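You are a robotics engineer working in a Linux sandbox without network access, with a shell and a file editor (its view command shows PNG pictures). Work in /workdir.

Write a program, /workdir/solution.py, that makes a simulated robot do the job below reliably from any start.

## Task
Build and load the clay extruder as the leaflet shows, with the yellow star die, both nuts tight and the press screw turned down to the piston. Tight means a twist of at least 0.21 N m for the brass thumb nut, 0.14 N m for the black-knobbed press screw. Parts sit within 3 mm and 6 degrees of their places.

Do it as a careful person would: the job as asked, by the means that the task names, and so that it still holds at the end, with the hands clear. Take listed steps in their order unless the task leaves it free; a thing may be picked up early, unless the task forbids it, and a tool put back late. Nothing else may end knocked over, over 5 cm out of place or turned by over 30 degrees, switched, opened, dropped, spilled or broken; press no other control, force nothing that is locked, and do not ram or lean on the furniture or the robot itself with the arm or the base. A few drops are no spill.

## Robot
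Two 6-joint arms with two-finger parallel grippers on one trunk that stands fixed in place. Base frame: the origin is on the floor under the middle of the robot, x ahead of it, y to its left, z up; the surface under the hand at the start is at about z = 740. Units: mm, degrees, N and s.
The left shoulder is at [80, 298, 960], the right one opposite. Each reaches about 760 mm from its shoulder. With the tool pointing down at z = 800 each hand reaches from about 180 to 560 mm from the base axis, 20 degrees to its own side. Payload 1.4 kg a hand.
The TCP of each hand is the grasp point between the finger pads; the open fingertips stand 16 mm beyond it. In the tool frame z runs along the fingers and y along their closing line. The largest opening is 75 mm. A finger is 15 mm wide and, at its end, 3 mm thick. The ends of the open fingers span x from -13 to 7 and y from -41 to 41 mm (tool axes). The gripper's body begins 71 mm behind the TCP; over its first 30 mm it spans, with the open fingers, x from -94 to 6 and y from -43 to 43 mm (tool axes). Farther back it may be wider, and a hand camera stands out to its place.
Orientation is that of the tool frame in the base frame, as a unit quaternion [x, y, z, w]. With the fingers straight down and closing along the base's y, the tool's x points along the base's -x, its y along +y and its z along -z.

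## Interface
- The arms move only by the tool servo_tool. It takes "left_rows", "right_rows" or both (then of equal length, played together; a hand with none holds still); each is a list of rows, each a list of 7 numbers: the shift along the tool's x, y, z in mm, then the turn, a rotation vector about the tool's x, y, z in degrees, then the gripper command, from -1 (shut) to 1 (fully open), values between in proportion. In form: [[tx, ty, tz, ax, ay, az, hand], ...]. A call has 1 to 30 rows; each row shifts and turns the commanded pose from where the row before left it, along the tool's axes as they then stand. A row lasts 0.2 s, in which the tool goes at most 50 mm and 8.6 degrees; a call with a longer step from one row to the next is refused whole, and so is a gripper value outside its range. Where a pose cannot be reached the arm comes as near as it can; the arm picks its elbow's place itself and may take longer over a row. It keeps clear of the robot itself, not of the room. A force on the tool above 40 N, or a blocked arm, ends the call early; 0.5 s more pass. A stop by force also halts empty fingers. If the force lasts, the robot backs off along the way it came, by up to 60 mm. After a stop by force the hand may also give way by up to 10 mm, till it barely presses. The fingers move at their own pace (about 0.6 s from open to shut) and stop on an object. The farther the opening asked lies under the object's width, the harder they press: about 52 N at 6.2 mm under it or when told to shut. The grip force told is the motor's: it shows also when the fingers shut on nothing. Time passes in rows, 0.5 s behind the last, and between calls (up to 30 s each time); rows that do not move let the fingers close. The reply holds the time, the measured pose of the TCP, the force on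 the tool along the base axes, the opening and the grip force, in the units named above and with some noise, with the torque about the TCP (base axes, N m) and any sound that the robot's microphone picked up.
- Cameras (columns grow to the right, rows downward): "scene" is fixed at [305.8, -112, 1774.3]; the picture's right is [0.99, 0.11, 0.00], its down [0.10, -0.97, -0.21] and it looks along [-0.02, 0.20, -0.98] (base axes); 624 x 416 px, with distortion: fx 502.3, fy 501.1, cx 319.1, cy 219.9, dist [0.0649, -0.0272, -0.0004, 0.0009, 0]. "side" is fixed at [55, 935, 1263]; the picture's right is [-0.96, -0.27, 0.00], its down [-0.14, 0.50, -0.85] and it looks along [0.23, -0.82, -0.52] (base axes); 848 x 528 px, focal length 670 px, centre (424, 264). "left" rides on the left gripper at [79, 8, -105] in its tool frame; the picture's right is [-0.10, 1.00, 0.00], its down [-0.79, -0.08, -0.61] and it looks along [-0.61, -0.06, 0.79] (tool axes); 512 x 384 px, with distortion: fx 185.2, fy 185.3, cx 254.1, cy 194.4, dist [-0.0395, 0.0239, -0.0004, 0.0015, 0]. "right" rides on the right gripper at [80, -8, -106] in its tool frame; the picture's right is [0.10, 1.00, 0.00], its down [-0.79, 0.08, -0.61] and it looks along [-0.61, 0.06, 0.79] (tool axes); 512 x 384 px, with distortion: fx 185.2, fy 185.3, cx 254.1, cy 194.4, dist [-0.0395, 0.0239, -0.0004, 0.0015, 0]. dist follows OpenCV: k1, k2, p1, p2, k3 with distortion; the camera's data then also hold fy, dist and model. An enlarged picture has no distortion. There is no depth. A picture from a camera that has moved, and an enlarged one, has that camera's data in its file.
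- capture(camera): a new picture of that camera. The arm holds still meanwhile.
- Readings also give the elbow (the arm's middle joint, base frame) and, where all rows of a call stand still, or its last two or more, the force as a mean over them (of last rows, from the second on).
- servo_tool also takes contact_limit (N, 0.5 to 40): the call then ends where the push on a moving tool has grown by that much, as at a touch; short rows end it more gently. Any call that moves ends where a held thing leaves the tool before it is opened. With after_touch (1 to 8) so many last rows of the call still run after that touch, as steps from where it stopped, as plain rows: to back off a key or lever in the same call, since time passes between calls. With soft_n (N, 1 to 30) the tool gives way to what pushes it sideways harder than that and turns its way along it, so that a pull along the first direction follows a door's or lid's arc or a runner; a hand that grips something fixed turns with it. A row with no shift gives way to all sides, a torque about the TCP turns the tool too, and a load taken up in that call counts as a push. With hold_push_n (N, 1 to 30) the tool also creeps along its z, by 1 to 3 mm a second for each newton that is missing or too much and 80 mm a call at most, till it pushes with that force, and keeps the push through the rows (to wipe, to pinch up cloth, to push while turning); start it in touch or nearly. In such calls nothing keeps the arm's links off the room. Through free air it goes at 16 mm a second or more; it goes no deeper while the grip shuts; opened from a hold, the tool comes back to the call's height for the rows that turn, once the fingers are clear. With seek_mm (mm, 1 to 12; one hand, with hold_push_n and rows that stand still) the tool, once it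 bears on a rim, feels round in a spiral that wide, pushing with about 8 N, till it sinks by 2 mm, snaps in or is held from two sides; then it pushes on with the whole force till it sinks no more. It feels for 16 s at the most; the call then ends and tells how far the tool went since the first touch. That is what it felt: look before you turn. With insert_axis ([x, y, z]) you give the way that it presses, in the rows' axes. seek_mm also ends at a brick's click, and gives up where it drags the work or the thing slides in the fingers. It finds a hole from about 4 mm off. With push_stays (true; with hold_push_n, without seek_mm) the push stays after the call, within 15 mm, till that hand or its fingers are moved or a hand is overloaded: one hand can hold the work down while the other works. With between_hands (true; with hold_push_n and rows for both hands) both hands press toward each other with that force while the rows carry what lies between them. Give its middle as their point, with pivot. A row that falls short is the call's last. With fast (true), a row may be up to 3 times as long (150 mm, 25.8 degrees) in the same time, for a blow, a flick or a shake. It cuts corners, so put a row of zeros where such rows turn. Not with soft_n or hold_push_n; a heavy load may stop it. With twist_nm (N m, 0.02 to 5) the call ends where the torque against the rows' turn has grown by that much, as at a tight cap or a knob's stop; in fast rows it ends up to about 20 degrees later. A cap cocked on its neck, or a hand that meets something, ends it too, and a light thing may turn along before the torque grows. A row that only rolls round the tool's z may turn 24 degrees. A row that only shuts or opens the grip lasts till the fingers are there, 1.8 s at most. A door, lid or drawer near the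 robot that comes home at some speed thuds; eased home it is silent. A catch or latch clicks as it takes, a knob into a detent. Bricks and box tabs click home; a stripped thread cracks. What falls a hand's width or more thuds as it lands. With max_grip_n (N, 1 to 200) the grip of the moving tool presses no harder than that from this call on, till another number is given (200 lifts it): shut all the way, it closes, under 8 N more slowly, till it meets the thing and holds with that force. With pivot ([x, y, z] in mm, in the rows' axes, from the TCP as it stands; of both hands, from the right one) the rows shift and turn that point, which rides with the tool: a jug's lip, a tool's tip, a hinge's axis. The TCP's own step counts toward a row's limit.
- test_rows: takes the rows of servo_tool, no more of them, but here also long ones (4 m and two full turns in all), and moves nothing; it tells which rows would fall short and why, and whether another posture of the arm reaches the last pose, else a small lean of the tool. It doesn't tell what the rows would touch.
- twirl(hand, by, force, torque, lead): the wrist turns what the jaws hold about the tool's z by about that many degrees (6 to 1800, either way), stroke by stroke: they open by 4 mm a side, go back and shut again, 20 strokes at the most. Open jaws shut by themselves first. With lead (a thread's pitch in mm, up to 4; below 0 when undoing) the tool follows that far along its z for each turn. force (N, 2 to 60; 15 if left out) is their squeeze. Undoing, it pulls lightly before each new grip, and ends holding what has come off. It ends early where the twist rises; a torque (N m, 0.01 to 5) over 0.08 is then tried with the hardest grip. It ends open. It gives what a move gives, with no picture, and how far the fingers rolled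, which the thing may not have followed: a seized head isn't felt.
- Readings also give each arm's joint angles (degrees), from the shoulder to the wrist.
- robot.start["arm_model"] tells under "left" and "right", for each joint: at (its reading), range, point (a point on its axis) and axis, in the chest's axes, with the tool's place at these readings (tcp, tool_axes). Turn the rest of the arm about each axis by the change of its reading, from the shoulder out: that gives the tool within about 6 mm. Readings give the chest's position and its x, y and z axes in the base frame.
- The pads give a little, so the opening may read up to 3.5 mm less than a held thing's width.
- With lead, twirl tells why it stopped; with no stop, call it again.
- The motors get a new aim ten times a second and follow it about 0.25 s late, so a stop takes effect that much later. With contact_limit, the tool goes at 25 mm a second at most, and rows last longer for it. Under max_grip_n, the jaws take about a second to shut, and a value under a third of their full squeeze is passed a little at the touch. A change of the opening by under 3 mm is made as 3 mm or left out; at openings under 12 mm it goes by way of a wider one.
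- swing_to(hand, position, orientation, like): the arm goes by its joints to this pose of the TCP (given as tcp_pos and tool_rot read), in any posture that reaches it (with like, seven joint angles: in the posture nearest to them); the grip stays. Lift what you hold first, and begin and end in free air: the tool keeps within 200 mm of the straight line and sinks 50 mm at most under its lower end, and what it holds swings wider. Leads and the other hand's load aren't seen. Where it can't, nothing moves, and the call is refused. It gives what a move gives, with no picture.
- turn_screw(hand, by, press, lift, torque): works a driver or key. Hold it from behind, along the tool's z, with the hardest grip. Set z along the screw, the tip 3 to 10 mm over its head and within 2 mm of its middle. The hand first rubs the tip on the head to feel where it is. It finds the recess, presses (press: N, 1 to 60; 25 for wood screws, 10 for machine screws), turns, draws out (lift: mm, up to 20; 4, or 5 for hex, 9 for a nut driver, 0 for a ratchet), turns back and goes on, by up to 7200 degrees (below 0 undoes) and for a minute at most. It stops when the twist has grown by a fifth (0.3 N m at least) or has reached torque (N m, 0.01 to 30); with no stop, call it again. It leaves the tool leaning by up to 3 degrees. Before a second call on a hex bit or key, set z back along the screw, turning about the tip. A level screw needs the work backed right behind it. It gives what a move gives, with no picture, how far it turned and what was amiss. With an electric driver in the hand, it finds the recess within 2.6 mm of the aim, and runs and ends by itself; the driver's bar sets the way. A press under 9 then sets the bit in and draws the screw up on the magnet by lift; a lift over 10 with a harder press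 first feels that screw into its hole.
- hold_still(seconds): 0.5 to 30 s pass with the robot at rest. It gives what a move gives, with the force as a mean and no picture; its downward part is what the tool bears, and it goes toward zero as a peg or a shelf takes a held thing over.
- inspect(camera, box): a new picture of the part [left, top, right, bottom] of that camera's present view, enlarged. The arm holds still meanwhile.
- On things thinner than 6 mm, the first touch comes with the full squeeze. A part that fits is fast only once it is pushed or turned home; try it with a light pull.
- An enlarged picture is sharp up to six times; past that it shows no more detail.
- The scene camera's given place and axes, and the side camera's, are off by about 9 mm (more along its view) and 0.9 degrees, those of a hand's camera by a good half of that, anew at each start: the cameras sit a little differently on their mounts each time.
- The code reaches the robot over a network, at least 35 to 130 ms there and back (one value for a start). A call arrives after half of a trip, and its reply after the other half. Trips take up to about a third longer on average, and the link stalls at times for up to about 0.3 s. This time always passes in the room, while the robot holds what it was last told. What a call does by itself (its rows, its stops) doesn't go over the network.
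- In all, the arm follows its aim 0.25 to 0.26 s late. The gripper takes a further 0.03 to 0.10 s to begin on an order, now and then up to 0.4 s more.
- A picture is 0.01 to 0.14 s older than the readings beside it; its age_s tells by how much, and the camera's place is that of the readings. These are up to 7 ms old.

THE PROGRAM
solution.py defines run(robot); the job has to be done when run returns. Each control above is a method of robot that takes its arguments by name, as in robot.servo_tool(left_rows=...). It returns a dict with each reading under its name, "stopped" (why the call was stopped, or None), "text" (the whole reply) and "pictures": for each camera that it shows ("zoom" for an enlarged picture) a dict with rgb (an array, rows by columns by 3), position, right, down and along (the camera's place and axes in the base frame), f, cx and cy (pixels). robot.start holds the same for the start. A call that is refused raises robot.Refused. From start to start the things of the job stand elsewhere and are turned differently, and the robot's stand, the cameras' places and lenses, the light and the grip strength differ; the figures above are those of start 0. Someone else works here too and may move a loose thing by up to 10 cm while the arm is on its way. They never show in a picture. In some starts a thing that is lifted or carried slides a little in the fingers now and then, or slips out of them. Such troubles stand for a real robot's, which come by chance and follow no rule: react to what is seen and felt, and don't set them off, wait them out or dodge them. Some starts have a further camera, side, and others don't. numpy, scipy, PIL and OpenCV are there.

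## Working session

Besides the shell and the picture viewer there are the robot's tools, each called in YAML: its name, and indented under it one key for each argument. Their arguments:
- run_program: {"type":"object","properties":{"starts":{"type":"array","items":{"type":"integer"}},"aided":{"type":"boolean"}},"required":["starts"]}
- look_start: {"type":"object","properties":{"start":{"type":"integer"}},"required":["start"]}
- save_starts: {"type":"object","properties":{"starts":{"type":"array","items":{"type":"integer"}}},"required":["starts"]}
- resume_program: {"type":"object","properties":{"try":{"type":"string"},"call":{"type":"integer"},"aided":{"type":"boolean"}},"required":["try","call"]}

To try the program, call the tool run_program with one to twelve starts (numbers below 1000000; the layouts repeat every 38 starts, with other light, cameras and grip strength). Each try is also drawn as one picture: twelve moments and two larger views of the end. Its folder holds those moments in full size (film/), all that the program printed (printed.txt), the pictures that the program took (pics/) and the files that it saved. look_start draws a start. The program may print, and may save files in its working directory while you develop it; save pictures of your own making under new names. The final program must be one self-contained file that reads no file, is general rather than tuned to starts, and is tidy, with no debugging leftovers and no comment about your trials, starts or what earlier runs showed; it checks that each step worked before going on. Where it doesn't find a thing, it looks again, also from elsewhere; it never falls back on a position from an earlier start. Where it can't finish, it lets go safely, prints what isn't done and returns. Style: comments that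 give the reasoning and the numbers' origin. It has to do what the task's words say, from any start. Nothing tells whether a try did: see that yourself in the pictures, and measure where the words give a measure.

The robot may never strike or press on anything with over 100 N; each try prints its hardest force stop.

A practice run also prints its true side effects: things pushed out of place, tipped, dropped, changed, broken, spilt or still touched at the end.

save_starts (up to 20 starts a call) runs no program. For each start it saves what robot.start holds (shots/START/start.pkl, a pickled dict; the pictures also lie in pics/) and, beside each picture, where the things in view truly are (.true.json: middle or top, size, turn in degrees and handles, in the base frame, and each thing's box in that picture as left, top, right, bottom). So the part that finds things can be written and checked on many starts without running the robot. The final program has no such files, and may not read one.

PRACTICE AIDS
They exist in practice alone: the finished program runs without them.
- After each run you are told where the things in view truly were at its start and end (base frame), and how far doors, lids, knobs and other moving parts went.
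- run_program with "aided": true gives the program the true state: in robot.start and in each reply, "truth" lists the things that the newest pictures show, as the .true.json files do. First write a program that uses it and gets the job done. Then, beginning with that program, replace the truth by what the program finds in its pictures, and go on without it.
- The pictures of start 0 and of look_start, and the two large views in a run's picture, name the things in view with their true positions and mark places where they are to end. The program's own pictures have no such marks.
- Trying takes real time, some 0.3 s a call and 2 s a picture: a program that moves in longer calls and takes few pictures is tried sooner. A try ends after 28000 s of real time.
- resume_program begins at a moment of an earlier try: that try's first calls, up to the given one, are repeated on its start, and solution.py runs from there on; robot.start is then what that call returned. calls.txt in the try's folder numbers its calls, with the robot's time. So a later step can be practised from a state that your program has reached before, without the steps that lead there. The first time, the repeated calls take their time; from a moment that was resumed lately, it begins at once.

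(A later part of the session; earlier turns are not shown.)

run_program:
  starts: [304,305,306,307,308,309,310,311,312,313,314,315]

```text
start 304: the program ran to its end; ended at 1776 s after 1039 calls; force stops 0; side effects: none; picture: runs/056_start304/film.png
truly, at the start (base frame, mm): white catch tile middle [243.0, 205.0, 758.0], turned -90.0 degrees; silver die holder middle [262.0, 478.0, 758.0], turned 166.0 degrees; yellow star die middle [477.0, 147.0, 758.0], turned -162.0 degrees; aluminium barrel middle [343.0, 285.0, 782.0], turned -90.0 degrees; terracotta clay slug middle [258.0, 340.0, 772.0], turned -169.0 degrees; black piston middle [421.0, 391.0, 764.0], turned -174.0 degrees; steel spacer tube middle [438.0, 280.0, 789.0], turned -90.0 degrees; steel spacer tube middle [438.0, 350.0, 789.0], turned -90.0 degrees; red yoke middle [354.0, -65.0, 759.0], turned 97.0 degrees; brass thumb nut middle [291.0, -203.0, 759.0], turned 71.0 degrees; brass thumb nut middle [465.0, -135.0, 759.0], turned -75.0 degrees; black-knobbed press screw middle [529.0, -16.0, 755.0], turned -2.0 degrees; green strip die middle [238.0, -35.0, 758.0], turned -90.0 degrees; blue coil die middle [238.0, 125.0, 758.0], turned -90.0 degrees; extruder parts board middle [338.0, 120.0, 761.0], turned -90.0 degrees; red extruder stand middle [383.0, 120.0, 827.0], turned -90.0 degrees
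truly, at the end (base frame, mm): white catch tile middle [383.0, 122.0, 767.0], turned 179.0 degrees; silver die holder middle [383.0, 123.0, 800.0], turned 89.0 degrees; yellow star die middle [382.0, 124.0, 808.0], turned -177.0 degrees; aluminium barrel middle [382.0, 123.0, 836.0], turned -161.0 degrees; terracotta clay slug middle [383.0, 123.0, 835.0], turned -161.0 degrees; black piston middle [383.0, 123.0, 867.0], turned 65.0 degrees; steel spacer tube middle [384.0, 179.0, 843.0], turned -101.0 degrees; steel spacer tube middle [382.0, 66.0, 843.0], turned -141.0 degrees; red yoke middle [382.0, 123.0, 888.0], turned 89.0 degrees; brass thumb nut middle [382.0, 65.0, 898.0], turned 122.0 degrees; brass thumb nut middle [383.0, 179.0, 898.0], turned -42.0 degrees; black-knobbed press screw middle [382.0, 123.0, 915.0], turned 69.0 degrees
Setback with the white tile: the left arm was stopped: stopped in row 4 (left hand): the held thing left the tool; the commanded pose is now the measured one.
Setback with the piston: the left arm was stopped: stopped in row 4 (left hand): the held thing left the tool; the commanded pose is now the measured one.

start 305: the program ran to its end; ended at 2049 s after 1115 calls; force stops 0; side effects: none; picture: runs/056_start305/film.png
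truly, at the start (base frame, mm): white catch tile middle [320.0, 128.0, 758.0], turned -124.0 degrees; silver die holder middle [379.0, 319.0, 758.0], turned 34.0 degrees; yellow star die middle [351.0, -54.0, 758.0], turned -113.0 degrees; aluminium barrel middle [479.0, 199.0, 782.0], turned 176.0 degrees; terracotta clay slug middle [430.0, 431.0, 760.0], turned 108.0 degrees; black piston middle [520.0, 329.0, 764.0], turned -56.0 degrees; steel spacer tube middle [538.0, 180.0, 789.0], turned -90.0 degrees; steel spacer tube middle [538.0, 250.0, 789.0], turned -90.0 degrees; red yoke middle [423.0, -195.0, 759.0], turned -90.0 degrees; brass thumb nut middle [364.0, -371.0, 750.0], turned 150.0 degrees; brass thumb nut middle [321.0, -306.0, 759.0], turned -148.0 degrees; black-knobbed press screw middle [612.0, -67.0, 755.0], turned 13.0 degrees; green strip die middle [338.0, -135.0, 758.0], turned -90.0 degrees; blue coil die middle [338.0, 25.0, 758.0], turned -90.0 degrees; extruder parts board middle [438.0, 20.0, 761.0], turned -90.0 degrees; red extruder stand middle [483.0, 20.0, 827.0], turned -90.0 degrees
truly, at the end (base frame, mm): white catch tile middle [482.0, 20.0, 767.0], turned -90.0 degrees; silver die holder middle [482.0, 20.0, 800.0], turned -91.0 degrees; yellow star die middle [482.0, 20.0, 808.0], turned -53.0 degrees; aluminium barrel middle [481.0, 20.0, 836.0], turned 130.0 degrees; terracotta clay slug middle [482.0, 20.0, 835.0], turned 67.0 degrees; black piston middle [481.0, 20.0, 867.0], turned -87.0 degrees; steel spacer tube middle [482.0, 77.0, 843.0], turned -49.0 degrees; steel spacer tube middle [482.0, -38.0, 843.0], turned -143.0 degrees; red yoke middle [482.0, 20.0, 888.0], turned -91.0 degrees; brass thumb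 nut middle [482.0, -38.0, 898.0], turned -136.0 degrees; brass thumb nut middle [483.0, 76.0, 898.0], turned -161.0 degrees; black-knobbed press screw middle [482.0, 20.0, 915.0], turned 71.0 degrees
Setback with the yellow star die: this die is not the yellow one.
Setback with the spacer: the spacer does not sit right.
Setback with the thumb nut: the fingers missed the thumb nut.

start 306: the program ran to its end; ended at 1893 s after 944 calls; force stops 0; side effects: none; picture: runs/056_start306/film.png
truly, at the start (base frame, mm): white catch tile middle [326.0, 220.0, 758.0], turned -178.0 degrees; silver die holder middle [318.0, 410.0, 758.0], turned 109.0 degrees; yellow star die middle [338.0, 45.0, 758.0], turned -90.0 degrees; aluminium barrel middle [443.0, 285.0, 782.0], turned -90.0 degrees; terracotta clay slug middle [572.0, 452.0, 772.0], turned 71.0 degrees; black piston middle [418.0, 406.0, 764.0], turned -176.0 degrees; steel spacer tube middle [538.0, 280.0, 789.0], turned -90.0 degrees; steel spacer tube middle [538.0, 350.0, 789.0], turned -90.0 degrees; red yoke middle [409.0, -56.0, 759.0], turned -77.0 degrees; brass thumb nut middle [309.0, -259.0, 759.0], turned -140.0 degrees; brass thumb nut middle [303.0, -125.0, 759.0], turned 165.0 degrees; black-knobbed press screw middle [493.0, -118.0, 767.0], turned 98.0 degrees; green strip die middle [338.0, -35.0, 758.0], turned -90.0 degrees; blue coil die middle [338.0, 125.0, 758.0], turned -90.0 degrees; extruder parts board middle [438.0, 120.0, 761.0], turned -90.0 degrees; red extruder stand middle [483.0, 120.0, 827.0], turned -90.0 degrees
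truly, at the end (base frame, mm): white catch tile middle [477.0, 120.0, 767.0], turned 178.0 degrees; silver die holder middle [476.0, 119.0, 800.0], turned -92.0 degrees; yellow star die middle [476.0, 119.0, 808.0], turned -47.0 degrees; aluminium barrel middle [476.0, 119.0, 836.0], turned -168.0 degrees; terracotta clay slug middle [477.0, 119.0, 835.0], turned 24.0 degrees; black piston middle [476.0, 120.0, 867.0], turned 136.0 degrees; steel spacer tube middle [479.0, 176.0, 843.0], turned -107.0 degrees; steel spacer tube middle [474.0, 62.0, 843.0], turned -123.0 degrees; red yoke middle [477.0, 120.0, 888.0], turned -92.0 degrees; brass thumb nut middle [474.0, 62.0, 898.0], turned -106.0 degrees; brass thumb nut middle [479.0, 176.0, 898.0], turned -152.0 degrees; black-knobbed press screw middle [477.0, 120.0, 915.0], turned -117.0 degrees
Setback with the white tile: the white tile is not where it was.

start 307: the program ran to its end; ended at 1670 s after 973 calls; force stops 0; side effects: none; picture: runs/056_start307/film.png
truly, at the start (base frame, mm): white catch tile middle [299.0, -2.0, 758.0], turned -83.0 degrees; silver die holder middle [315.0, 461.0, 757.0], turned -107.0 degrees; yellow star die middle [536.0, 51.0, 758.0], turned -40.0 degrees; aluminium barrel middle [291.0, 218.0, 782.0], turned 130.0 degrees; terracotta clay slug middle [441.0, 339.0, 772.0], turned -52.0 degrees; black piston middle [564.0, 324.0, 752.0], turned 10.0 degrees; steel spacer tube middle [488.0, 230.0, 789.0], turned -90.0 degrees; steel spacer tube middle [488.0, 300.0, 789.0], turned -90.0 degrees; red yoke middle [348.0, -128.0, 759.0], turned -89.0 degrees; brass thumb nut middle [473.0, -239.0, 759.0], turned 45.0 degrees; brass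 thumb nut middle [319.0, -295.0, 759.0], turned -9.0 degrees; black-knobbed press screw middle [471.0, -68.0, 767.0], turned 165.0 degrees; green strip die middle [288.0, -85.0, 758.0], turned -90.0 degrees; blue coil die middle [288.0, 75.0, 758.0], turned -90.0 degrees; extruder parts board middle [388.0, 70.0, 761.0], turned -90.0 degrees; red extruder stand middle [433.0, 70.0, 827.0], turned -90.0 degrees
truly, at the end (base frame, mm): white catch tile middle [433.0, 71.0, 767.0], turned -1.0 degrees; silver die holder middle [433.0, 71.0, 800.0], turned 89.0 degrees; yellow star die middle [433.0, 71.0, 808.0], turned -25.0 degrees; aluminium barrel middle [433.0, 71.0, 836.0], turned 84.0 degrees; terracotta clay slug middle [432.0, 72.0, 835.0], turned -67.0 degrees; black piston middle [433.0, 71.0, 867.0], turned -21.0 degrees; steel spacer tube middle [434.0, 128.0, 843.0], turned -97.0 degrees; steel spacer tube middle [432.0, 13.0, 843.0], turned -121.0 degrees; red yoke middle [433.0, 71.0, 888.0], turned -91.0 degrees; brass thumb nut middle [434.0, 127.0, 898.0], turned 86.0 degrees; brass thumb nut middle [432.0, 14.0, 898.0], turned 42.0 degrees; black-knobbed press screw middle [433.0, 71.0, 915.0], turned -110.0 degrees

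start 308: the program ran to its end; ended at 1863 s after 939 calls; force stops 0; side effects: none; picture: runs/056_start308/film.png
truly, at the start (base frame, mm): white catch tile middle [293.0, 155.0, 758.0], turned -90.0 degrees; silver die holder middle [288.0, 316.0, 758.0], turned 83.0 degrees; yellow star die middle [530.0, 160.0, 758.0], turned 162.0 degrees; aluminium barrel middle [393.0, 235.0, 782.0], turned -90.0 degrees; terracotta clay slug middle [560.0, 361.0, 760.0], turned -7.0 degrees; black piston middle [367.0, 417.0, 764.0], turned -70.0 degrees; steel spacer tube middle [488.0, 230.0, 789.0], turned -90.0 degrees; steel spacer tube middle [488.0, 300.0, 789.0], turned -90.0 degrees; red yoke middle [422.0, -90.0, 759.0], turned -158.0 degrees; brass thumb nut middle [436.0, -200.0, 759.0], turned 79.0 degrees; brass thumb nut middle [273.0, -224.0, 759.0], turned 31.0 degrees; black-knobbed press screw middle [537.0, -5.0, 761.0], turned -16.0 degrees; green strip die middle [288.0, -85.0, 758.0], turned -90.0 degrees; blue coil die middle [288.0, 75.0, 758.0], turned -90.0 degrees; extruder parts board middle [388.0, 70.0, 761.0], turned -90.0 degrees; red extruder stand middle [433.0, 70.0, 827.0], turned -90.0 degrees
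truly, at the end (base frame, mm): white catch tile middle [432.0, 71.0, 767.0], turned -1.0 degrees; silver die holder middle [433.0, 70.0, 800.0], turned -90.0 degrees; yellow star die middle [433.0, 70.0, 808.0], turned 176.0 degrees; aluminium barrel middle [433.0, 70.0, 836.0], turned -150.0 degrees; terracotta clay slug middle [433.0, 69.0, 835.0], turned -37.0 degrees; black piston middle [432.0, 70.0, 867.0], turned -114.0 degrees; steel spacer tube middle [434.0, 127.0, 843.0], turned -103.0 degrees; steel spacer tube middle [432.0, 13.0, 843.0], turned -136.0 degrees; red yoke middle [433.0, 70.0, 888.0], turned -91.0 degrees; brass thumb nut middle [434.0, 128.0, 898.0], turned 110.0 degrees; brass thumb nut middle [432.0, 14.0, 898.0], turned 18.0 degrees; black-knobbed press screw middle [433.0, 70.0, 915.0], turned -159.0 degrees
Setback with the white tile: the press screw is not where it was.

start 309: the program ran to its end; ended at 2013 s after 1066 calls; force stops 0; side effects: none; picture: runs/056_start309/film.png
truly, at the start (base frame, mm): white catch tile middle [378.0, 155.0, 758.0], turned 1.0 degrees; silver die holder middle [377.0, 359.0, 758.0], turned 140.0 degrees; yellow star die middle [411.0, -5.0, 758.0], turned 28.0 degrees; aluminium barrel middle [449.0, 237.0, 782.0], turned 89.0 degrees; terracotta clay slug middle [495.0, 389.0, 772.0], turned 52.0 degrees; black piston middle [490.0, 489.0, 752.0], turned -173.0 degrees; steel spacer tube middle [588.0, 230.0, 789.0], turned -90.0 degrees; steel spacer tube middle [588.0, 300.0, 789.0], turned -90.0 degrees; red yoke middle [505.0, -114.0, 759.0], turned 93.0 degrees; brass thumb nut middle [566.0, -242.0, 759.0], turned 137.0 degrees; brass thumb nut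 middle [621.0, -193.0, 759.0], turned -83.0 degrees; black-knobbed press screw middle [607.0, -64.0, 767.0], turned -85.0 degrees; green strip die middle [388.0, -85.0, 758.0], turned -90.0 degrees
truly, at the end (base frame, mm): white catch tile middle [529.0, 69.0, 767.0], turned -2.0 degrees; silver die holder middle [528.0, 69.0, 800.0], turned 88.0 degrees; yellow star die middle [528.0, 69.0, 808.0], turned 72.0 degrees; aluminium barrel middle [528.0, 69.0, 836.0], turned 102.0 degrees; terracotta clay slug middle [528.0, 69.0, 835.0], turned 7.0 degrees; black piston middle [528.0, 69.0, 867.0], turned 125.0 degrees; steel spacer tube middle [531.0, 125.0, 843.0], turned -107.0 degrees; steel spacer tube middle [527.0, 12.0, 843.0], turned -127.0 degrees; red yoke middle [529.0, 69.0, 888.0], turned -92.0 degrees; brass thumb nut middle [527.0, 12.0, 898.0], turned 131.0 degrees; brass thumb nut middle [531.0, 126.0, 898.0], turned -70.0 degrees; black-knobbed press screw middle [529.0, 69.0, 915.0], turned -154.0 degrees

start 310: the program ran to its end; ended at 288 s after 184 calls; force stops 0; side effects: ex holder is still touched; picture: runs/056_start310/film.png
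truly, at the start (base frame, mm): white catch tile middle [393.0, 155.0, 758.0], turned -90.0 degrees; silver die holder middle [398.0, 290.0, 758.0], turned -90.0 degrees; yellow star die middle [364.0, -161.0, 758.0], turned 172.0 degrees; aluminium barrel middle [509.0, 237.0, 782.0], turned 134.0 degrees; terracotta clay slug middle [470.0, 486.0, 760.0], turned -173.0 degrees; black piston middle [418.0, 407.0, 764.0], turned -117.0 degrees; steel spacer tube middle [588.0, 230.0, 789.0], turned -90.0 degrees; steel spacer tube middle [588.0, 300.0, 789.0], turned -90.0 degrees; red yoke middle [493.0, -121.0, 759.0], turned -89.0 degrees; brass thumb nut middle [397.0, -255.0, 759.0], turned -17.0 degrees; brass thumb nut middle [551.0, -189.0, 759.0], turned 10.0 degrees; black-knobbed press screw middle [570.0, -80.0, 767.0], turned -25.0 degrees; blue coil die middle [388.0, 75.0, 758.0], turned -90.0 degrees; extruder parts board middle [488.0, 70.0, 761.0], turned -90.0 degrees; red extruder stand middle [533.0, 70.0, 827.0], turned -90.0 degrees; green strip die middle [388.0, -85.0, 758.0], turned -90.0 degrees
truly, at the end (base frame, mm): white catch tile middle [534.0, 70.0, 767.0], turned -90.0 degrees; silver die holder middle [465.0, 290.0, 769.0], turned 45.0 degrees; yellow star die middle [364.0, -161.0, 758.0], turned 172.0 degrees; aluminium barrel middle [512.0, 233.0, 782.0], turned 129.0 degrees; terracotta clay slug middle [470.0, 486.0, 760.0], turned -173.0 degrees; black piston middle [418.0, 407.0, 764.0], turned -117.0 degrees; steel spacer tube middle [588.0, 230.0, 789.0], turned -90.0 degrees; steel spacer tube middle [588.0, 300.0, 789.0], turned -82.0 degrees; red yoke middle [493.0, -121.0, 759.0], turned -89.0 degrees; brass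 thumb nut middle [397.0, -255.0, 759.0], turned -17.0 degrees; brass thumb nut middle [551.0, -189.0, 759.0], turned 10.0 degrees; black-knobbed press screw middle [573.0, -76.0, 767.0], turned 21.0 degrees; blue coil die middle [388.0, 75.0, 758.0], turned -90.0 degrees; red extruder stand middle [533.0, 70.0, 827.0], turned -90.0 degrees; extruder parts board middle [488.0, 70.0, 761.0], turned -90.0 degrees; extruder leaflet middle [793.0, 98.0, 873.0], turned -100.0 degrees
Setback with the die holder: the die holder does not go in.
Setback with the die holder: the die holder slid off its seat.
Setback with the die holder: something is in the left hand's way.
Setback with the die holder: something is in the left hand's way.
Setback with the die holder: something is in the left hand's way.
Setback with the die holder: something is in the left hand's way.
Setback with the die holder: something is in the left hand's way.
Setback with the die holder: something is in the left hand's way.
Setback with the die holder: something is in the left hand's way.
Setback with the die holder: something is in the left hand's way.
Setback while clearing the hands: something is in the left hand's way.
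Setback while clearing the hands: something is in the left hand's way.
Setback while clearing the hands: something is in the left hand's way.
Not done: die holder, yellow star die, barrel, clay slug, piston, spacer, spacer, yoke, thumb nut, thumb nut, press screw

start 311: the program did not end by itself; ended at 9 s after 15 calls; force stops 0; side effects: none; picture: runs/056_start311/film.png
truly, at the start (base frame, mm): white catch tile middle [393.0, 155.0, 758.0], turned -90.0 degrees; silver die holder middle [398.0, 327.0, 758.0], turned -111.0 degrees; yellow star die middle [388.0, -5.0, 758.0], turned -90.0 degrees; aluminium barrel middle [520.0, 246.0, 782.0], turned 107.0 degrees; terracotta clay slug middle [386.0, 492.0, 759.0], turned 4.0 degrees; black piston middle [615.0, 406.0, 764.0], turned -115.0 degrees; steel spacer tube middle [588.0, 230.0, 789.0], turned -90.0 degrees; steel spacer tube middle [588.0, 300.0, 789.0], turned -90.0 degrees; red yoke middle [453.0, -150.0, 759.0], turned 87.0 degrees; brass thumb nut middle [388.0, -170.0, 759.0], turned -90.0 degrees; brass thumb nut middle [545.0, -250.0, 759.0], turned -36.0 degrees; black-knobbed press screw middle [631.0, -140.0, 767.0], turned 92.0 degrees; green strip die middle [388.0, -85.0, 758.0], turned -90.0 degrees
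truly, at the end (base frame, mm): white catch tile middle [393.0, 155.0, 758.0], turned -90.0 degrees; silver die holder middle [398.0, 327.0, 758.0], turned -111.0 degrees; yellow star die middle [388.0, -5.0, 758.0], turned -90.0 degrees; aluminium barrel middle [520.0, 246.0, 782.0], turned 107.0 degrees; terracotta clay slug middle [386.0, 492.0, 759.0], turned 4.0 degrees; black piston middle [615.0, 406.0, 764.0], turned -115.0 degrees; steel spacer tube middle [588.0, 230.0, 789.0], turned -90.0 degrees; steel spacer tube middle [588.0, 300.0, 789.0], turned -90.0 degrees; red yoke middle [453.0, -150.0, 759.0], turned 87.0 degrees; brass thumb nut middle [388.0, -170.0, 759.0], turned -90.0 degrees; brass thumb nut middle [545.0, -250.0, 759.0], turned -36.0 degrees; black-knobbed press screw middle [631.0, -140.0, 767.0], turned 92.0 degrees

start 312: the program ran to its end; ended at 1594 s after 909 calls; force stops 0; side effects: none; picture: runs/056_start312/film.png
truly, at the start (base frame, mm): white catch tile middle [293.0, 155.0, 758.0], turned -90.0 degrees; silver die holder middle [506.0, 417.0, 758.0], turned 90.0 degrees; yellow star die middle [288.0, -5.0, 758.0], turned -90.0 degrees; aluminium barrel middle [393.0, 235.0, 782.0], turned -90.0 degrees; terracotta clay slug middle [316.0, 283.0, 772.0], turned -39.0 degrees; black piston middle [422.0, 390.0, 764.0], turned -45.0 degrees; steel spacer tube middle [488.0, 230.0, 789.0], turned -90.0 degrees; steel spacer tube middle [488.0, 300.0, 789.0], turned -90.0 degrees; red yoke middle [373.0, -145.0, 759.0], turned -90.0 degrees; brass thumb nut middle [535.0, -200.0, 759.0], turned -71.0 degrees; brass thumb nut middle [470.0, -227.0, 759.0], turned -116.0 degrees; black-knobbed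 press screw middle [471.0, -67.0, 767.0], turned 170.0 degrees; green strip die middle [288.0, -85.0, 758.0], turned -90.0 degrees; blue coil die middle [288.0, 75.0, 758.0], turned -90.0 degrees; extruder parts board middle [388.0, 70.0, 761.0], turned -90.0 degrees; red extruder stand middle [433.0, 70.0, 827.0], turned -90.0 degrees
truly, at the end (base frame, mm): white catch tile middle [433.0, 70.0, 767.0], turned -1.0 degrees; silver die holder middle [432.0, 70.0, 800.0], turned -91.0 degrees; yellow star die middle [432.0, 70.0, 808.0], turned -32.0 degrees; aluminium barrel middle [432.0, 70.0, 836.0], turned -153.0 degrees; terracotta clay slug middle [432.0, 69.0, 835.0], turned -40.0 degrees; black piston middle [432.0, 69.0, 867.0], turned -89.0 degrees; steel spacer tube middle [433.0, 127.0, 843.0], turned -96.0 degrees; steel spacer tube middle [431.0, 13.0, 843.0], turned -135.0 degrees; red yoke middle [432.0, 71.0, 888.0], turned -91.0 degrees; brass thumb nut middle [433.0, 127.0, 898.0], turned -44.0 degrees; brass thumb nut middle [432.0, 13.0, 898.0], turned -76.0 degrees; black-knobbed press screw middle [432.0, 71.0, 915.0], turned -155.0 degrees

start 313: the program ran to its end; ended at 1767 s after 1045 calls; force stops 0; side effects: none; picture: runs/056_start313/film.png
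truly, at the start (base frame, mm): white catch tile middle [324.0, 198.0, 758.0], turned 37.0 degrees; silver die holder middle [278.0, 321.0, 758.0], turned -126.0 degrees; yellow star die middle [537.0, 15.0, 758.0], turned 105.0 degrees; aluminium barrel middle [393.0, 285.0, 782.0], turned -90.0 degrees; terracotta clay slug middle [456.0, 441.0, 772.0], turned -165.0 degrees; black piston middle [381.0, 488.0, 764.0], turned 83.0 degrees; steel spacer tube middle [488.0, 280.0, 789.0], turned -90.0 degrees; steel spacer tube middle [488.0, 350.0, 789.0], turned -90.0 degrees; red yoke middle [363.0, -108.0, 759.0], turned 87.0 degrees; brass thumb nut middle [461.0, -185.0, 759.0], turned 4.0 degrees; brass thumb nut middle [260.0, -168.0, 759.0], turned -172.0 degrees; black-knobbed press screw middle [529.0, -80.0, 767.0], turned 106.0 degrees; green strip die middle [288.0, -35.0, 758.0], turned -90.0 degrees; blue coil die middle [288.0, 125.0, 758.0], turned -90.0 degrees; extruder parts board middle [388.0, 120.0, 761.0], turned -90.0 degrees; red extruder stand middle [433.0, 120.0, 827.0], turned -90.0 degrees
truly, at the end (base frame, mm): white catch tile middle [433.0, 122.0, 767.0], turned -1.0 degrees; silver die holder middle [433.0, 121.0, 800.0], turned 89.0 degrees; yellow star die middle [432.0, 122.0, 808.0], turned 104.0 degrees; aluminium barrel middle [433.0, 122.0, 836.0], turned -166.0 degrees; terracotta clay slug middle [433.0, 121.0, 835.0], turned 149.0 degrees; black piston middle [432.0, 121.0, 867.0], turned 23.0 degrees; steel spacer tube middle [433.0, 178.0, 843.0], turned -106.0 degrees; steel spacer tube middle [432.0, 64.0, 843.0], turned -131.0 degrees; red yoke middle [433.0, 122.0, 888.0], turned 89.0 degrees; brass thumb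 nut middle [433.0, 178.0, 898.0], turned 46.0 degrees; brass thumb nut middle [432.0, 64.0, 898.0], turned -132.0 degrees; black-knobbed press screw middle [433.0, 122.0, 915.0], turned -83.0 degrees
Setback with the white tile: the fingers missed the press screw.
Setback with the white tile: the left arm was stopped: stopped in row 4 (left hand): the held thing left the tool; the commanded pose is now the measured one.
Setback with the thumb nut: the left arm was stopped: stopped in row 7 (left hand): the held thing left the tool; the commanded pose is now the measured one.

start 314: the program ran to its end; ended at 1858 s after 990 calls; force stops 0; side effects: none; picture: runs/056_start314/film.png
truly, at the start (base frame, mm): white catch tile middle [321.0, 55.0, 758.0], turned 150.0 degrees; silver die holder middle [291.0, 224.0, 758.0], turned -113.0 degrees; yellow star die middle [524.0, -164.0, 758.0], turned -58.0 degrees; aluminium barrel middle [393.0, 135.0, 782.0], turned -90.0 degrees; terracotta clay slug middle [456.0, 307.0, 772.0], turned 106.0 degrees; black piston middle [550.0, 257.0, 759.0], turned 21.0 degrees; steel spacer tube middle [488.0, 130.0, 789.0], turned -90.0 degrees; steel spacer tube middle [488.0, 200.0, 789.0], turned -90.0 degrees; red yoke middle [373.0, -245.0, 759.0], turned -90.0 degrees; brass thumb nut middle [301.0, -281.0, 759.0], turned 86.0 degrees; brass thumb nut middle [320.0, -346.0, 759.0], turned -126.0 degrees; black-knobbed press screw middle [429.0, -159.0, 767.0], turned 146.0 degrees; green strip die middle [288.0, -185.0, 758.0], turned -90.0 degrees; blue coil die middle [288.0, -25.0, 758.0], turned -90.0 degrees; extruder parts board middle [388.0, -30.0, 761.0], turned -90.0 degrees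; red extruder stand middle [433.0, -30.0, 827.0], turned -90.0 degrees
truly, at the end (base frame, mm): white catch tile middle [433.0, -30.0, 767.0], turned 90.0 degrees; silver die holder middle [432.0, -30.0, 800.0], turned -90.0 degrees; yellow star die middle [431.0, -30.0, 808.0], turned -72.0 degrees; aluminium barrel middle [432.0, -30.0, 836.0], turned -88.0 degrees; terracotta clay slug middle [431.0, -29.0, 835.0], turned 67.0 degrees; black piston middle [432.0, -30.0, 867.0], turned -34.0 degrees; steel spacer tube middle [433.0, 27.0, 843.0], turned -101.0 degrees; steel spacer tube middle [432.0, -87.0, 843.0], turned -115.0 degrees; red yoke middle [432.0, -29.0, 888.0], turned -90.0 degrees; brass thumb nut middle [433.0, 27.0, 898.0], turned 65.0 degrees; brass thumb nut middle [432.0, -87.0, 898.0], turned -85.0 degrees; black-knobbed press screw middle [432.0, -29.0, 915.0], turned -162.0 degrees

start 315: the program ran to its end; ended at 1929 s after 1021 calls; force stops 0; side effects: none; picture: runs/056_start315/film.png
truly, at the start (base frame, mm): white catch tile middle [376.0, 158.0, 758.0], turned 167.0 degrees; silver die holder middle [417.0, 456.0, 757.0], turned 9.0 degrees; yellow star die middle [531.0, -73.0, 758.0], turned 25.0 degrees; aluminium barrel middle [443.0, 235.0, 782.0], turned -90.0 degrees; terracotta clay slug middle [400.0, 323.0, 772.0], turned -169.0 degrees; black piston middle [555.0, 373.0, 764.0], turned 84.0 degrees; steel spacer tube middle [538.0, 230.0, 789.0], turned -90.0 degrees; steel spacer tube middle [538.0, 300.0, 789.0], turned -90.0 degrees; red yoke middle [423.0, -145.0, 759.0], turned -90.0 degrees; brass thumb nut middle [345.0, -289.0, 759.0], turned -121.0 degrees; brass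 thumb nut middle [516.0, -207.0, 759.0], turned 144.0 degrees; black-knobbed press screw middle [572.0, 129.0, 767.0], turned -122.0 degrees; green strip die middle [338.0, -85.0, 758.0], turned -90.0 degrees; blue coil die middle [338.0, 75.0, 758.0], turned -90.0 degrees; extruder parts board middle [438.0, 70.0, 761.0], turned -90.0 degrees; red extruder stand middle [483.0, 70.0, 827.0], turned -90.0 degrees
truly, at the end (base frame, mm): white catch tile middle [480.0, 70.0, 767.0], turned 180.0 degrees; silver die holder middle [480.0, 70.0, 800.0], turned -90.0 degrees; yellow star die middle [480.0, 70.0, 808.0], turned -49.0 degrees; aluminium barrel middle [480.0, 70.0, 836.0], turned -135.0 degrees; terracotta clay slug middle [479.0, 70.0, 835.0], turned 155.0 degrees; black piston middle [481.0, 70.0, 867.0], turned 53.0 degrees; steel spacer tube middle [481.0, 126.0, 843.0], turned -101.0 degrees; steel spacer tube middle [480.0, 12.0, 843.0], turned -135.0 degrees; red yoke middle [481.0, 69.0, 888.0], turned -90.0 degrees; brass thumb nut middle [480.0, 13.0, 898.0], turned -129.0 degrees; brass thumb nut middle [481.0, 127.0, 898.0], turned 171.0 degrees; black-knobbed press screw middle [481.0, 69.0, 915.0], turned -177.0 degrees
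Setback with the barrel: the barrel is not where it was.
Setback with the yoke: the left arm was stopped: stopped in row 5 (left hand): the held thing left the tool; the commanded pose is now the measured one.
```

```bash
cd /workdir; ls runs/056_start311 runs/056_start311/*/ | head -60; cat runs/056_start311/printed.txt | tail -30; cat runs/056_start311/calls.txt | cut -c1-200
```

```text
runs/056_start311:
calls.txt
film
film.png
pics
printed.txt
solution.py

runs/056_start311/film/:
00_0s.png
01_0s.png
02_0s.png
03_7s.png
04_7s.png
05_7s.png
06_7s.png
07_7s.png
08_7s.png
09_9s.png
10_9s.png
11_9s.png

runs/056_start311/pics/:
000_left.json
000_left.png
000_right.json
000_right.png
000_scene.json
000_scene.png
000_side.json
000_side.png
004_zoom.json
004_zoom.png
005_zoom.json
005_zoom.png
006_zoom.json
006_zoom.png
007_zoom.json
007_zoom.png
008_zoom.json
008_zoom.png
009_zoom.json
009_zoom.png
010_zoom.json
010_zoom.png
011_zoom.json
011_zoom.png
012_zoom.json
012_zoom.png
013_zoom.json
013_zoom.png
014_zoom.json
014_zoom.png
015_zoom.json
015_zoom.png
016_zoom.json
016_zoom.png
1 3.6 s servo_tool
2 7.2 s servo_tool
3 7.2 s inspect
4 8.5 s inspect
5 8.7 s inspect
6 8.8 s inspect
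7 8.8 s inspect
8 8.9 s inspect
9 8.9 s inspect
10 9.0 s inspect
11 9.0 s inspect
12 9.1 s inspect
13 9.1 s inspect
14 9.2 s inspect
15 9.2 s inspect
```

View /workdir/runs/056_start310/film.png

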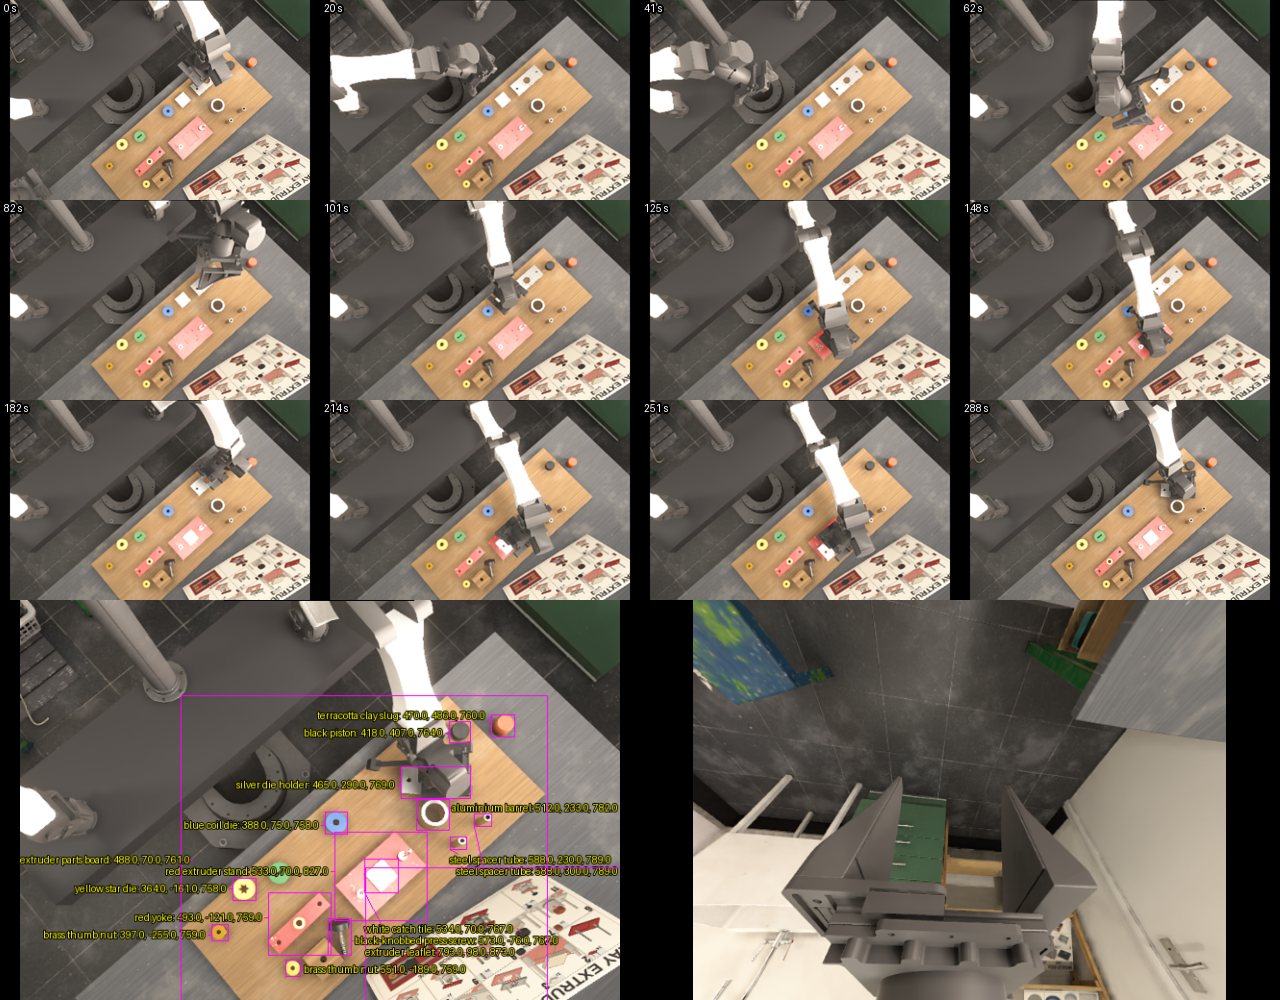

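```bash
cd /workdir; cat runs/056_start311/pics/004_zoom.json; echo; cat runs/056_start311/pics/000_scene.json; echo; ls -la --time-style=full-iso runs/056_start311 runs/056_start311/pics | cut -c30-120 | head -50; ls -ld --time-style=full-iso runs/056_start3*; dmesg 2>/dev/null | tail -5; free -m
```

```text
{"position": [400.9, 215.9, 1858.7], "right": [-0.9113, -0.4117, 0.0], "down": [-0.4103, 0.9082, -0.0831], "along": [0.0342, -0.0757, -0.9965], "f": 459.3, "cx": 319.1, "cy": 218.3, "age_s": 0.11}
{"position": [400.9, 215.9, 1858.7], "right": [-0.9113, -0.4117, 0.0], "down": [-0.4103, 0.9082, -0.0831], "along": [0.0342, -0.0757, -0.9965], "f": 457.2, "cx": 319.1, "cy": 219.9, "fy": 456.2, "dist": [0.0649, -0.0272, -0.0004, 0.0009, 0], "model": "radial", "age_s": 0.112}


 4096 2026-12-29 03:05:14.736770511 +0000 .
12288 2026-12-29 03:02:46.076764241 +0000 ..
  252 1970-01-01 00:00:00.000000000 +0000 calls.txt
 4096 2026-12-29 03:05:14.512770501 +0000 film
92012 1970-01-01 00:00:00.000000000 +0000 film.png
 4096 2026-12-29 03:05:09.348770284 +0000 pics
    0 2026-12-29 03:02:07.282618700 +0000 printed.txt
34897 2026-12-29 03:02:06.912453785 +0000 solution.py



96 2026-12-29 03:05:09.348770284 +0000 .
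96 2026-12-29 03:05:14.736770511 +0000 ..
75 1970-01-01 00:00:00.000000000 +0000 000_left.json
87 1970-01-01 00:00:00.000000000 +0000 000_left.png
77 1970-01-01 00:00:00.000000000 +0000 000_right.json
91 1970-01-01 00:00:00.000000000 +0000 000_right.png
76 1970-01-01 00:00:00.000000000 +0000 000_scene.json
11 1970-01-01 00:00:00.000000000 +0000 000_scene.png
96 1970-01-01 00:00:00.000000000 +0000 000_side.json
12 1970-01-01 00:00:00.000000000 +0000 000_side.png
96 1970-01-01 00:00:00.000000000 +0000 004_zoom.json
00 1970-01-01 00:00:00.000000000 +0000 004_zoom.png
97 1970-01-01 00:00:00.000000000 +0000 005_zoom.json
24 1970-01-01 00:00:00.000000000 +0000 005_zoom.png
97 1970-01-01 00:00:00.000000000 +0000 006_zoom.json
41 1970-01-01 00:00:00.000000000 +0000 006_zoom.png
98 1970-01-01 00:00:00.000000000 +0000 007_zoom.json
24 1970-01-01 00:00:00.000000000 +0000 007_zoom.png
99 1970-01-01 00:00:00.000000000 +0000 008_zoom.json
00 1970-01-01 00:00:00.000000000 +0000 008_zoom.png
98 1970-01-01 00:00:00.000000000 +0000 009_zoom.json
30 1970-01-01 00:00:00.000000000 +0000 009_zoom.png
98 1970-01-01 00:00:00.000000000 +0000 010_zoom.json
69 1970-01-01 00:00:00.000000000 +0000 010_zoom.png
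98 1970-01-01 00:00:00.000000000 +0000 011_zoom.json
01 1970-01-01 00:00:00.000000000 +0000 011_zoom.png
98 1970-01-01 00:00:00.000000000 +0000 012_zoom.json
97 1970-01-01 00:00:00.000000000 +0000 012_zoom.png
97 1970-01-01 00:00:00.000000000 +0000 013_zoom.json
58 1970-01-01 00:00:00.000000000 +0000 013_zoom.png
98 1970-01-01 00:00:00.000000000 +0000 014_zoom.json
03 1970-01-01 00:00:00.000000000 +0000 014_zoom.png
99 1970-01-01 00:00:00.000000000 +0000 015_zoom.json
72 1970-01-01 00:00:00.000000000 +0000 015_zoom.png
98 1970-01-01 00:00:00.000000000 +0000 016_zoom.json
60 1970-01-01 00:00:00.000000000 +0000 016_zoom.png
drwxr-xr-x 4 agent agent 4096 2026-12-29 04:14:13.328945070 +0000 runs/056_start304
drwxr-xr-x 4 agent agent 4096 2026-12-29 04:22:30.072966022 +0000 runs/056_start305
drwxr-xr-x 4 agent agent 4096 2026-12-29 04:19:58.740959639 +0000 runs/056_start306
drwxr-xr-x 4 agent agent 4096 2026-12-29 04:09:06.668932135 +0000 runs/056_start307
drwxr-xr-x 4 agent agent 4096 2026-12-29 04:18:00.064954633 +0000 runs/056_start308
drwxr-xr-x 4 agent agent 4096 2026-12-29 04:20:04.688959889 +0000 runs/056_start309
drwxr-xr-x 4 agent agent 4096 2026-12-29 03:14:11.904793168 +0000 runs/056_start310
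drwxr-xr-x 4 agent agent 4096 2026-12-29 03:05:14.736770511 +0000 runs/056_start311
drwxr-xr-x 4 agent agent 4096 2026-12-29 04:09:42.256933636 +0000 runs/056_start312
drwxr-xr-x 4 agent agent 4096 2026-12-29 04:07:58.044929241 +0000 runs/056_start313
drwxr-xr-x 4 agent agent 4096 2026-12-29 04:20:54.968962010 +0000 runs/056_start314
drwxr-xr-x 4 agent agent 4096 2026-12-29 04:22:40.868966477 +0000 runs/056_start315
               total        used        free      shared  buff/cache   available
Mem:            3984         391        2903          13         943        3593
Swap:              0           0           0
```

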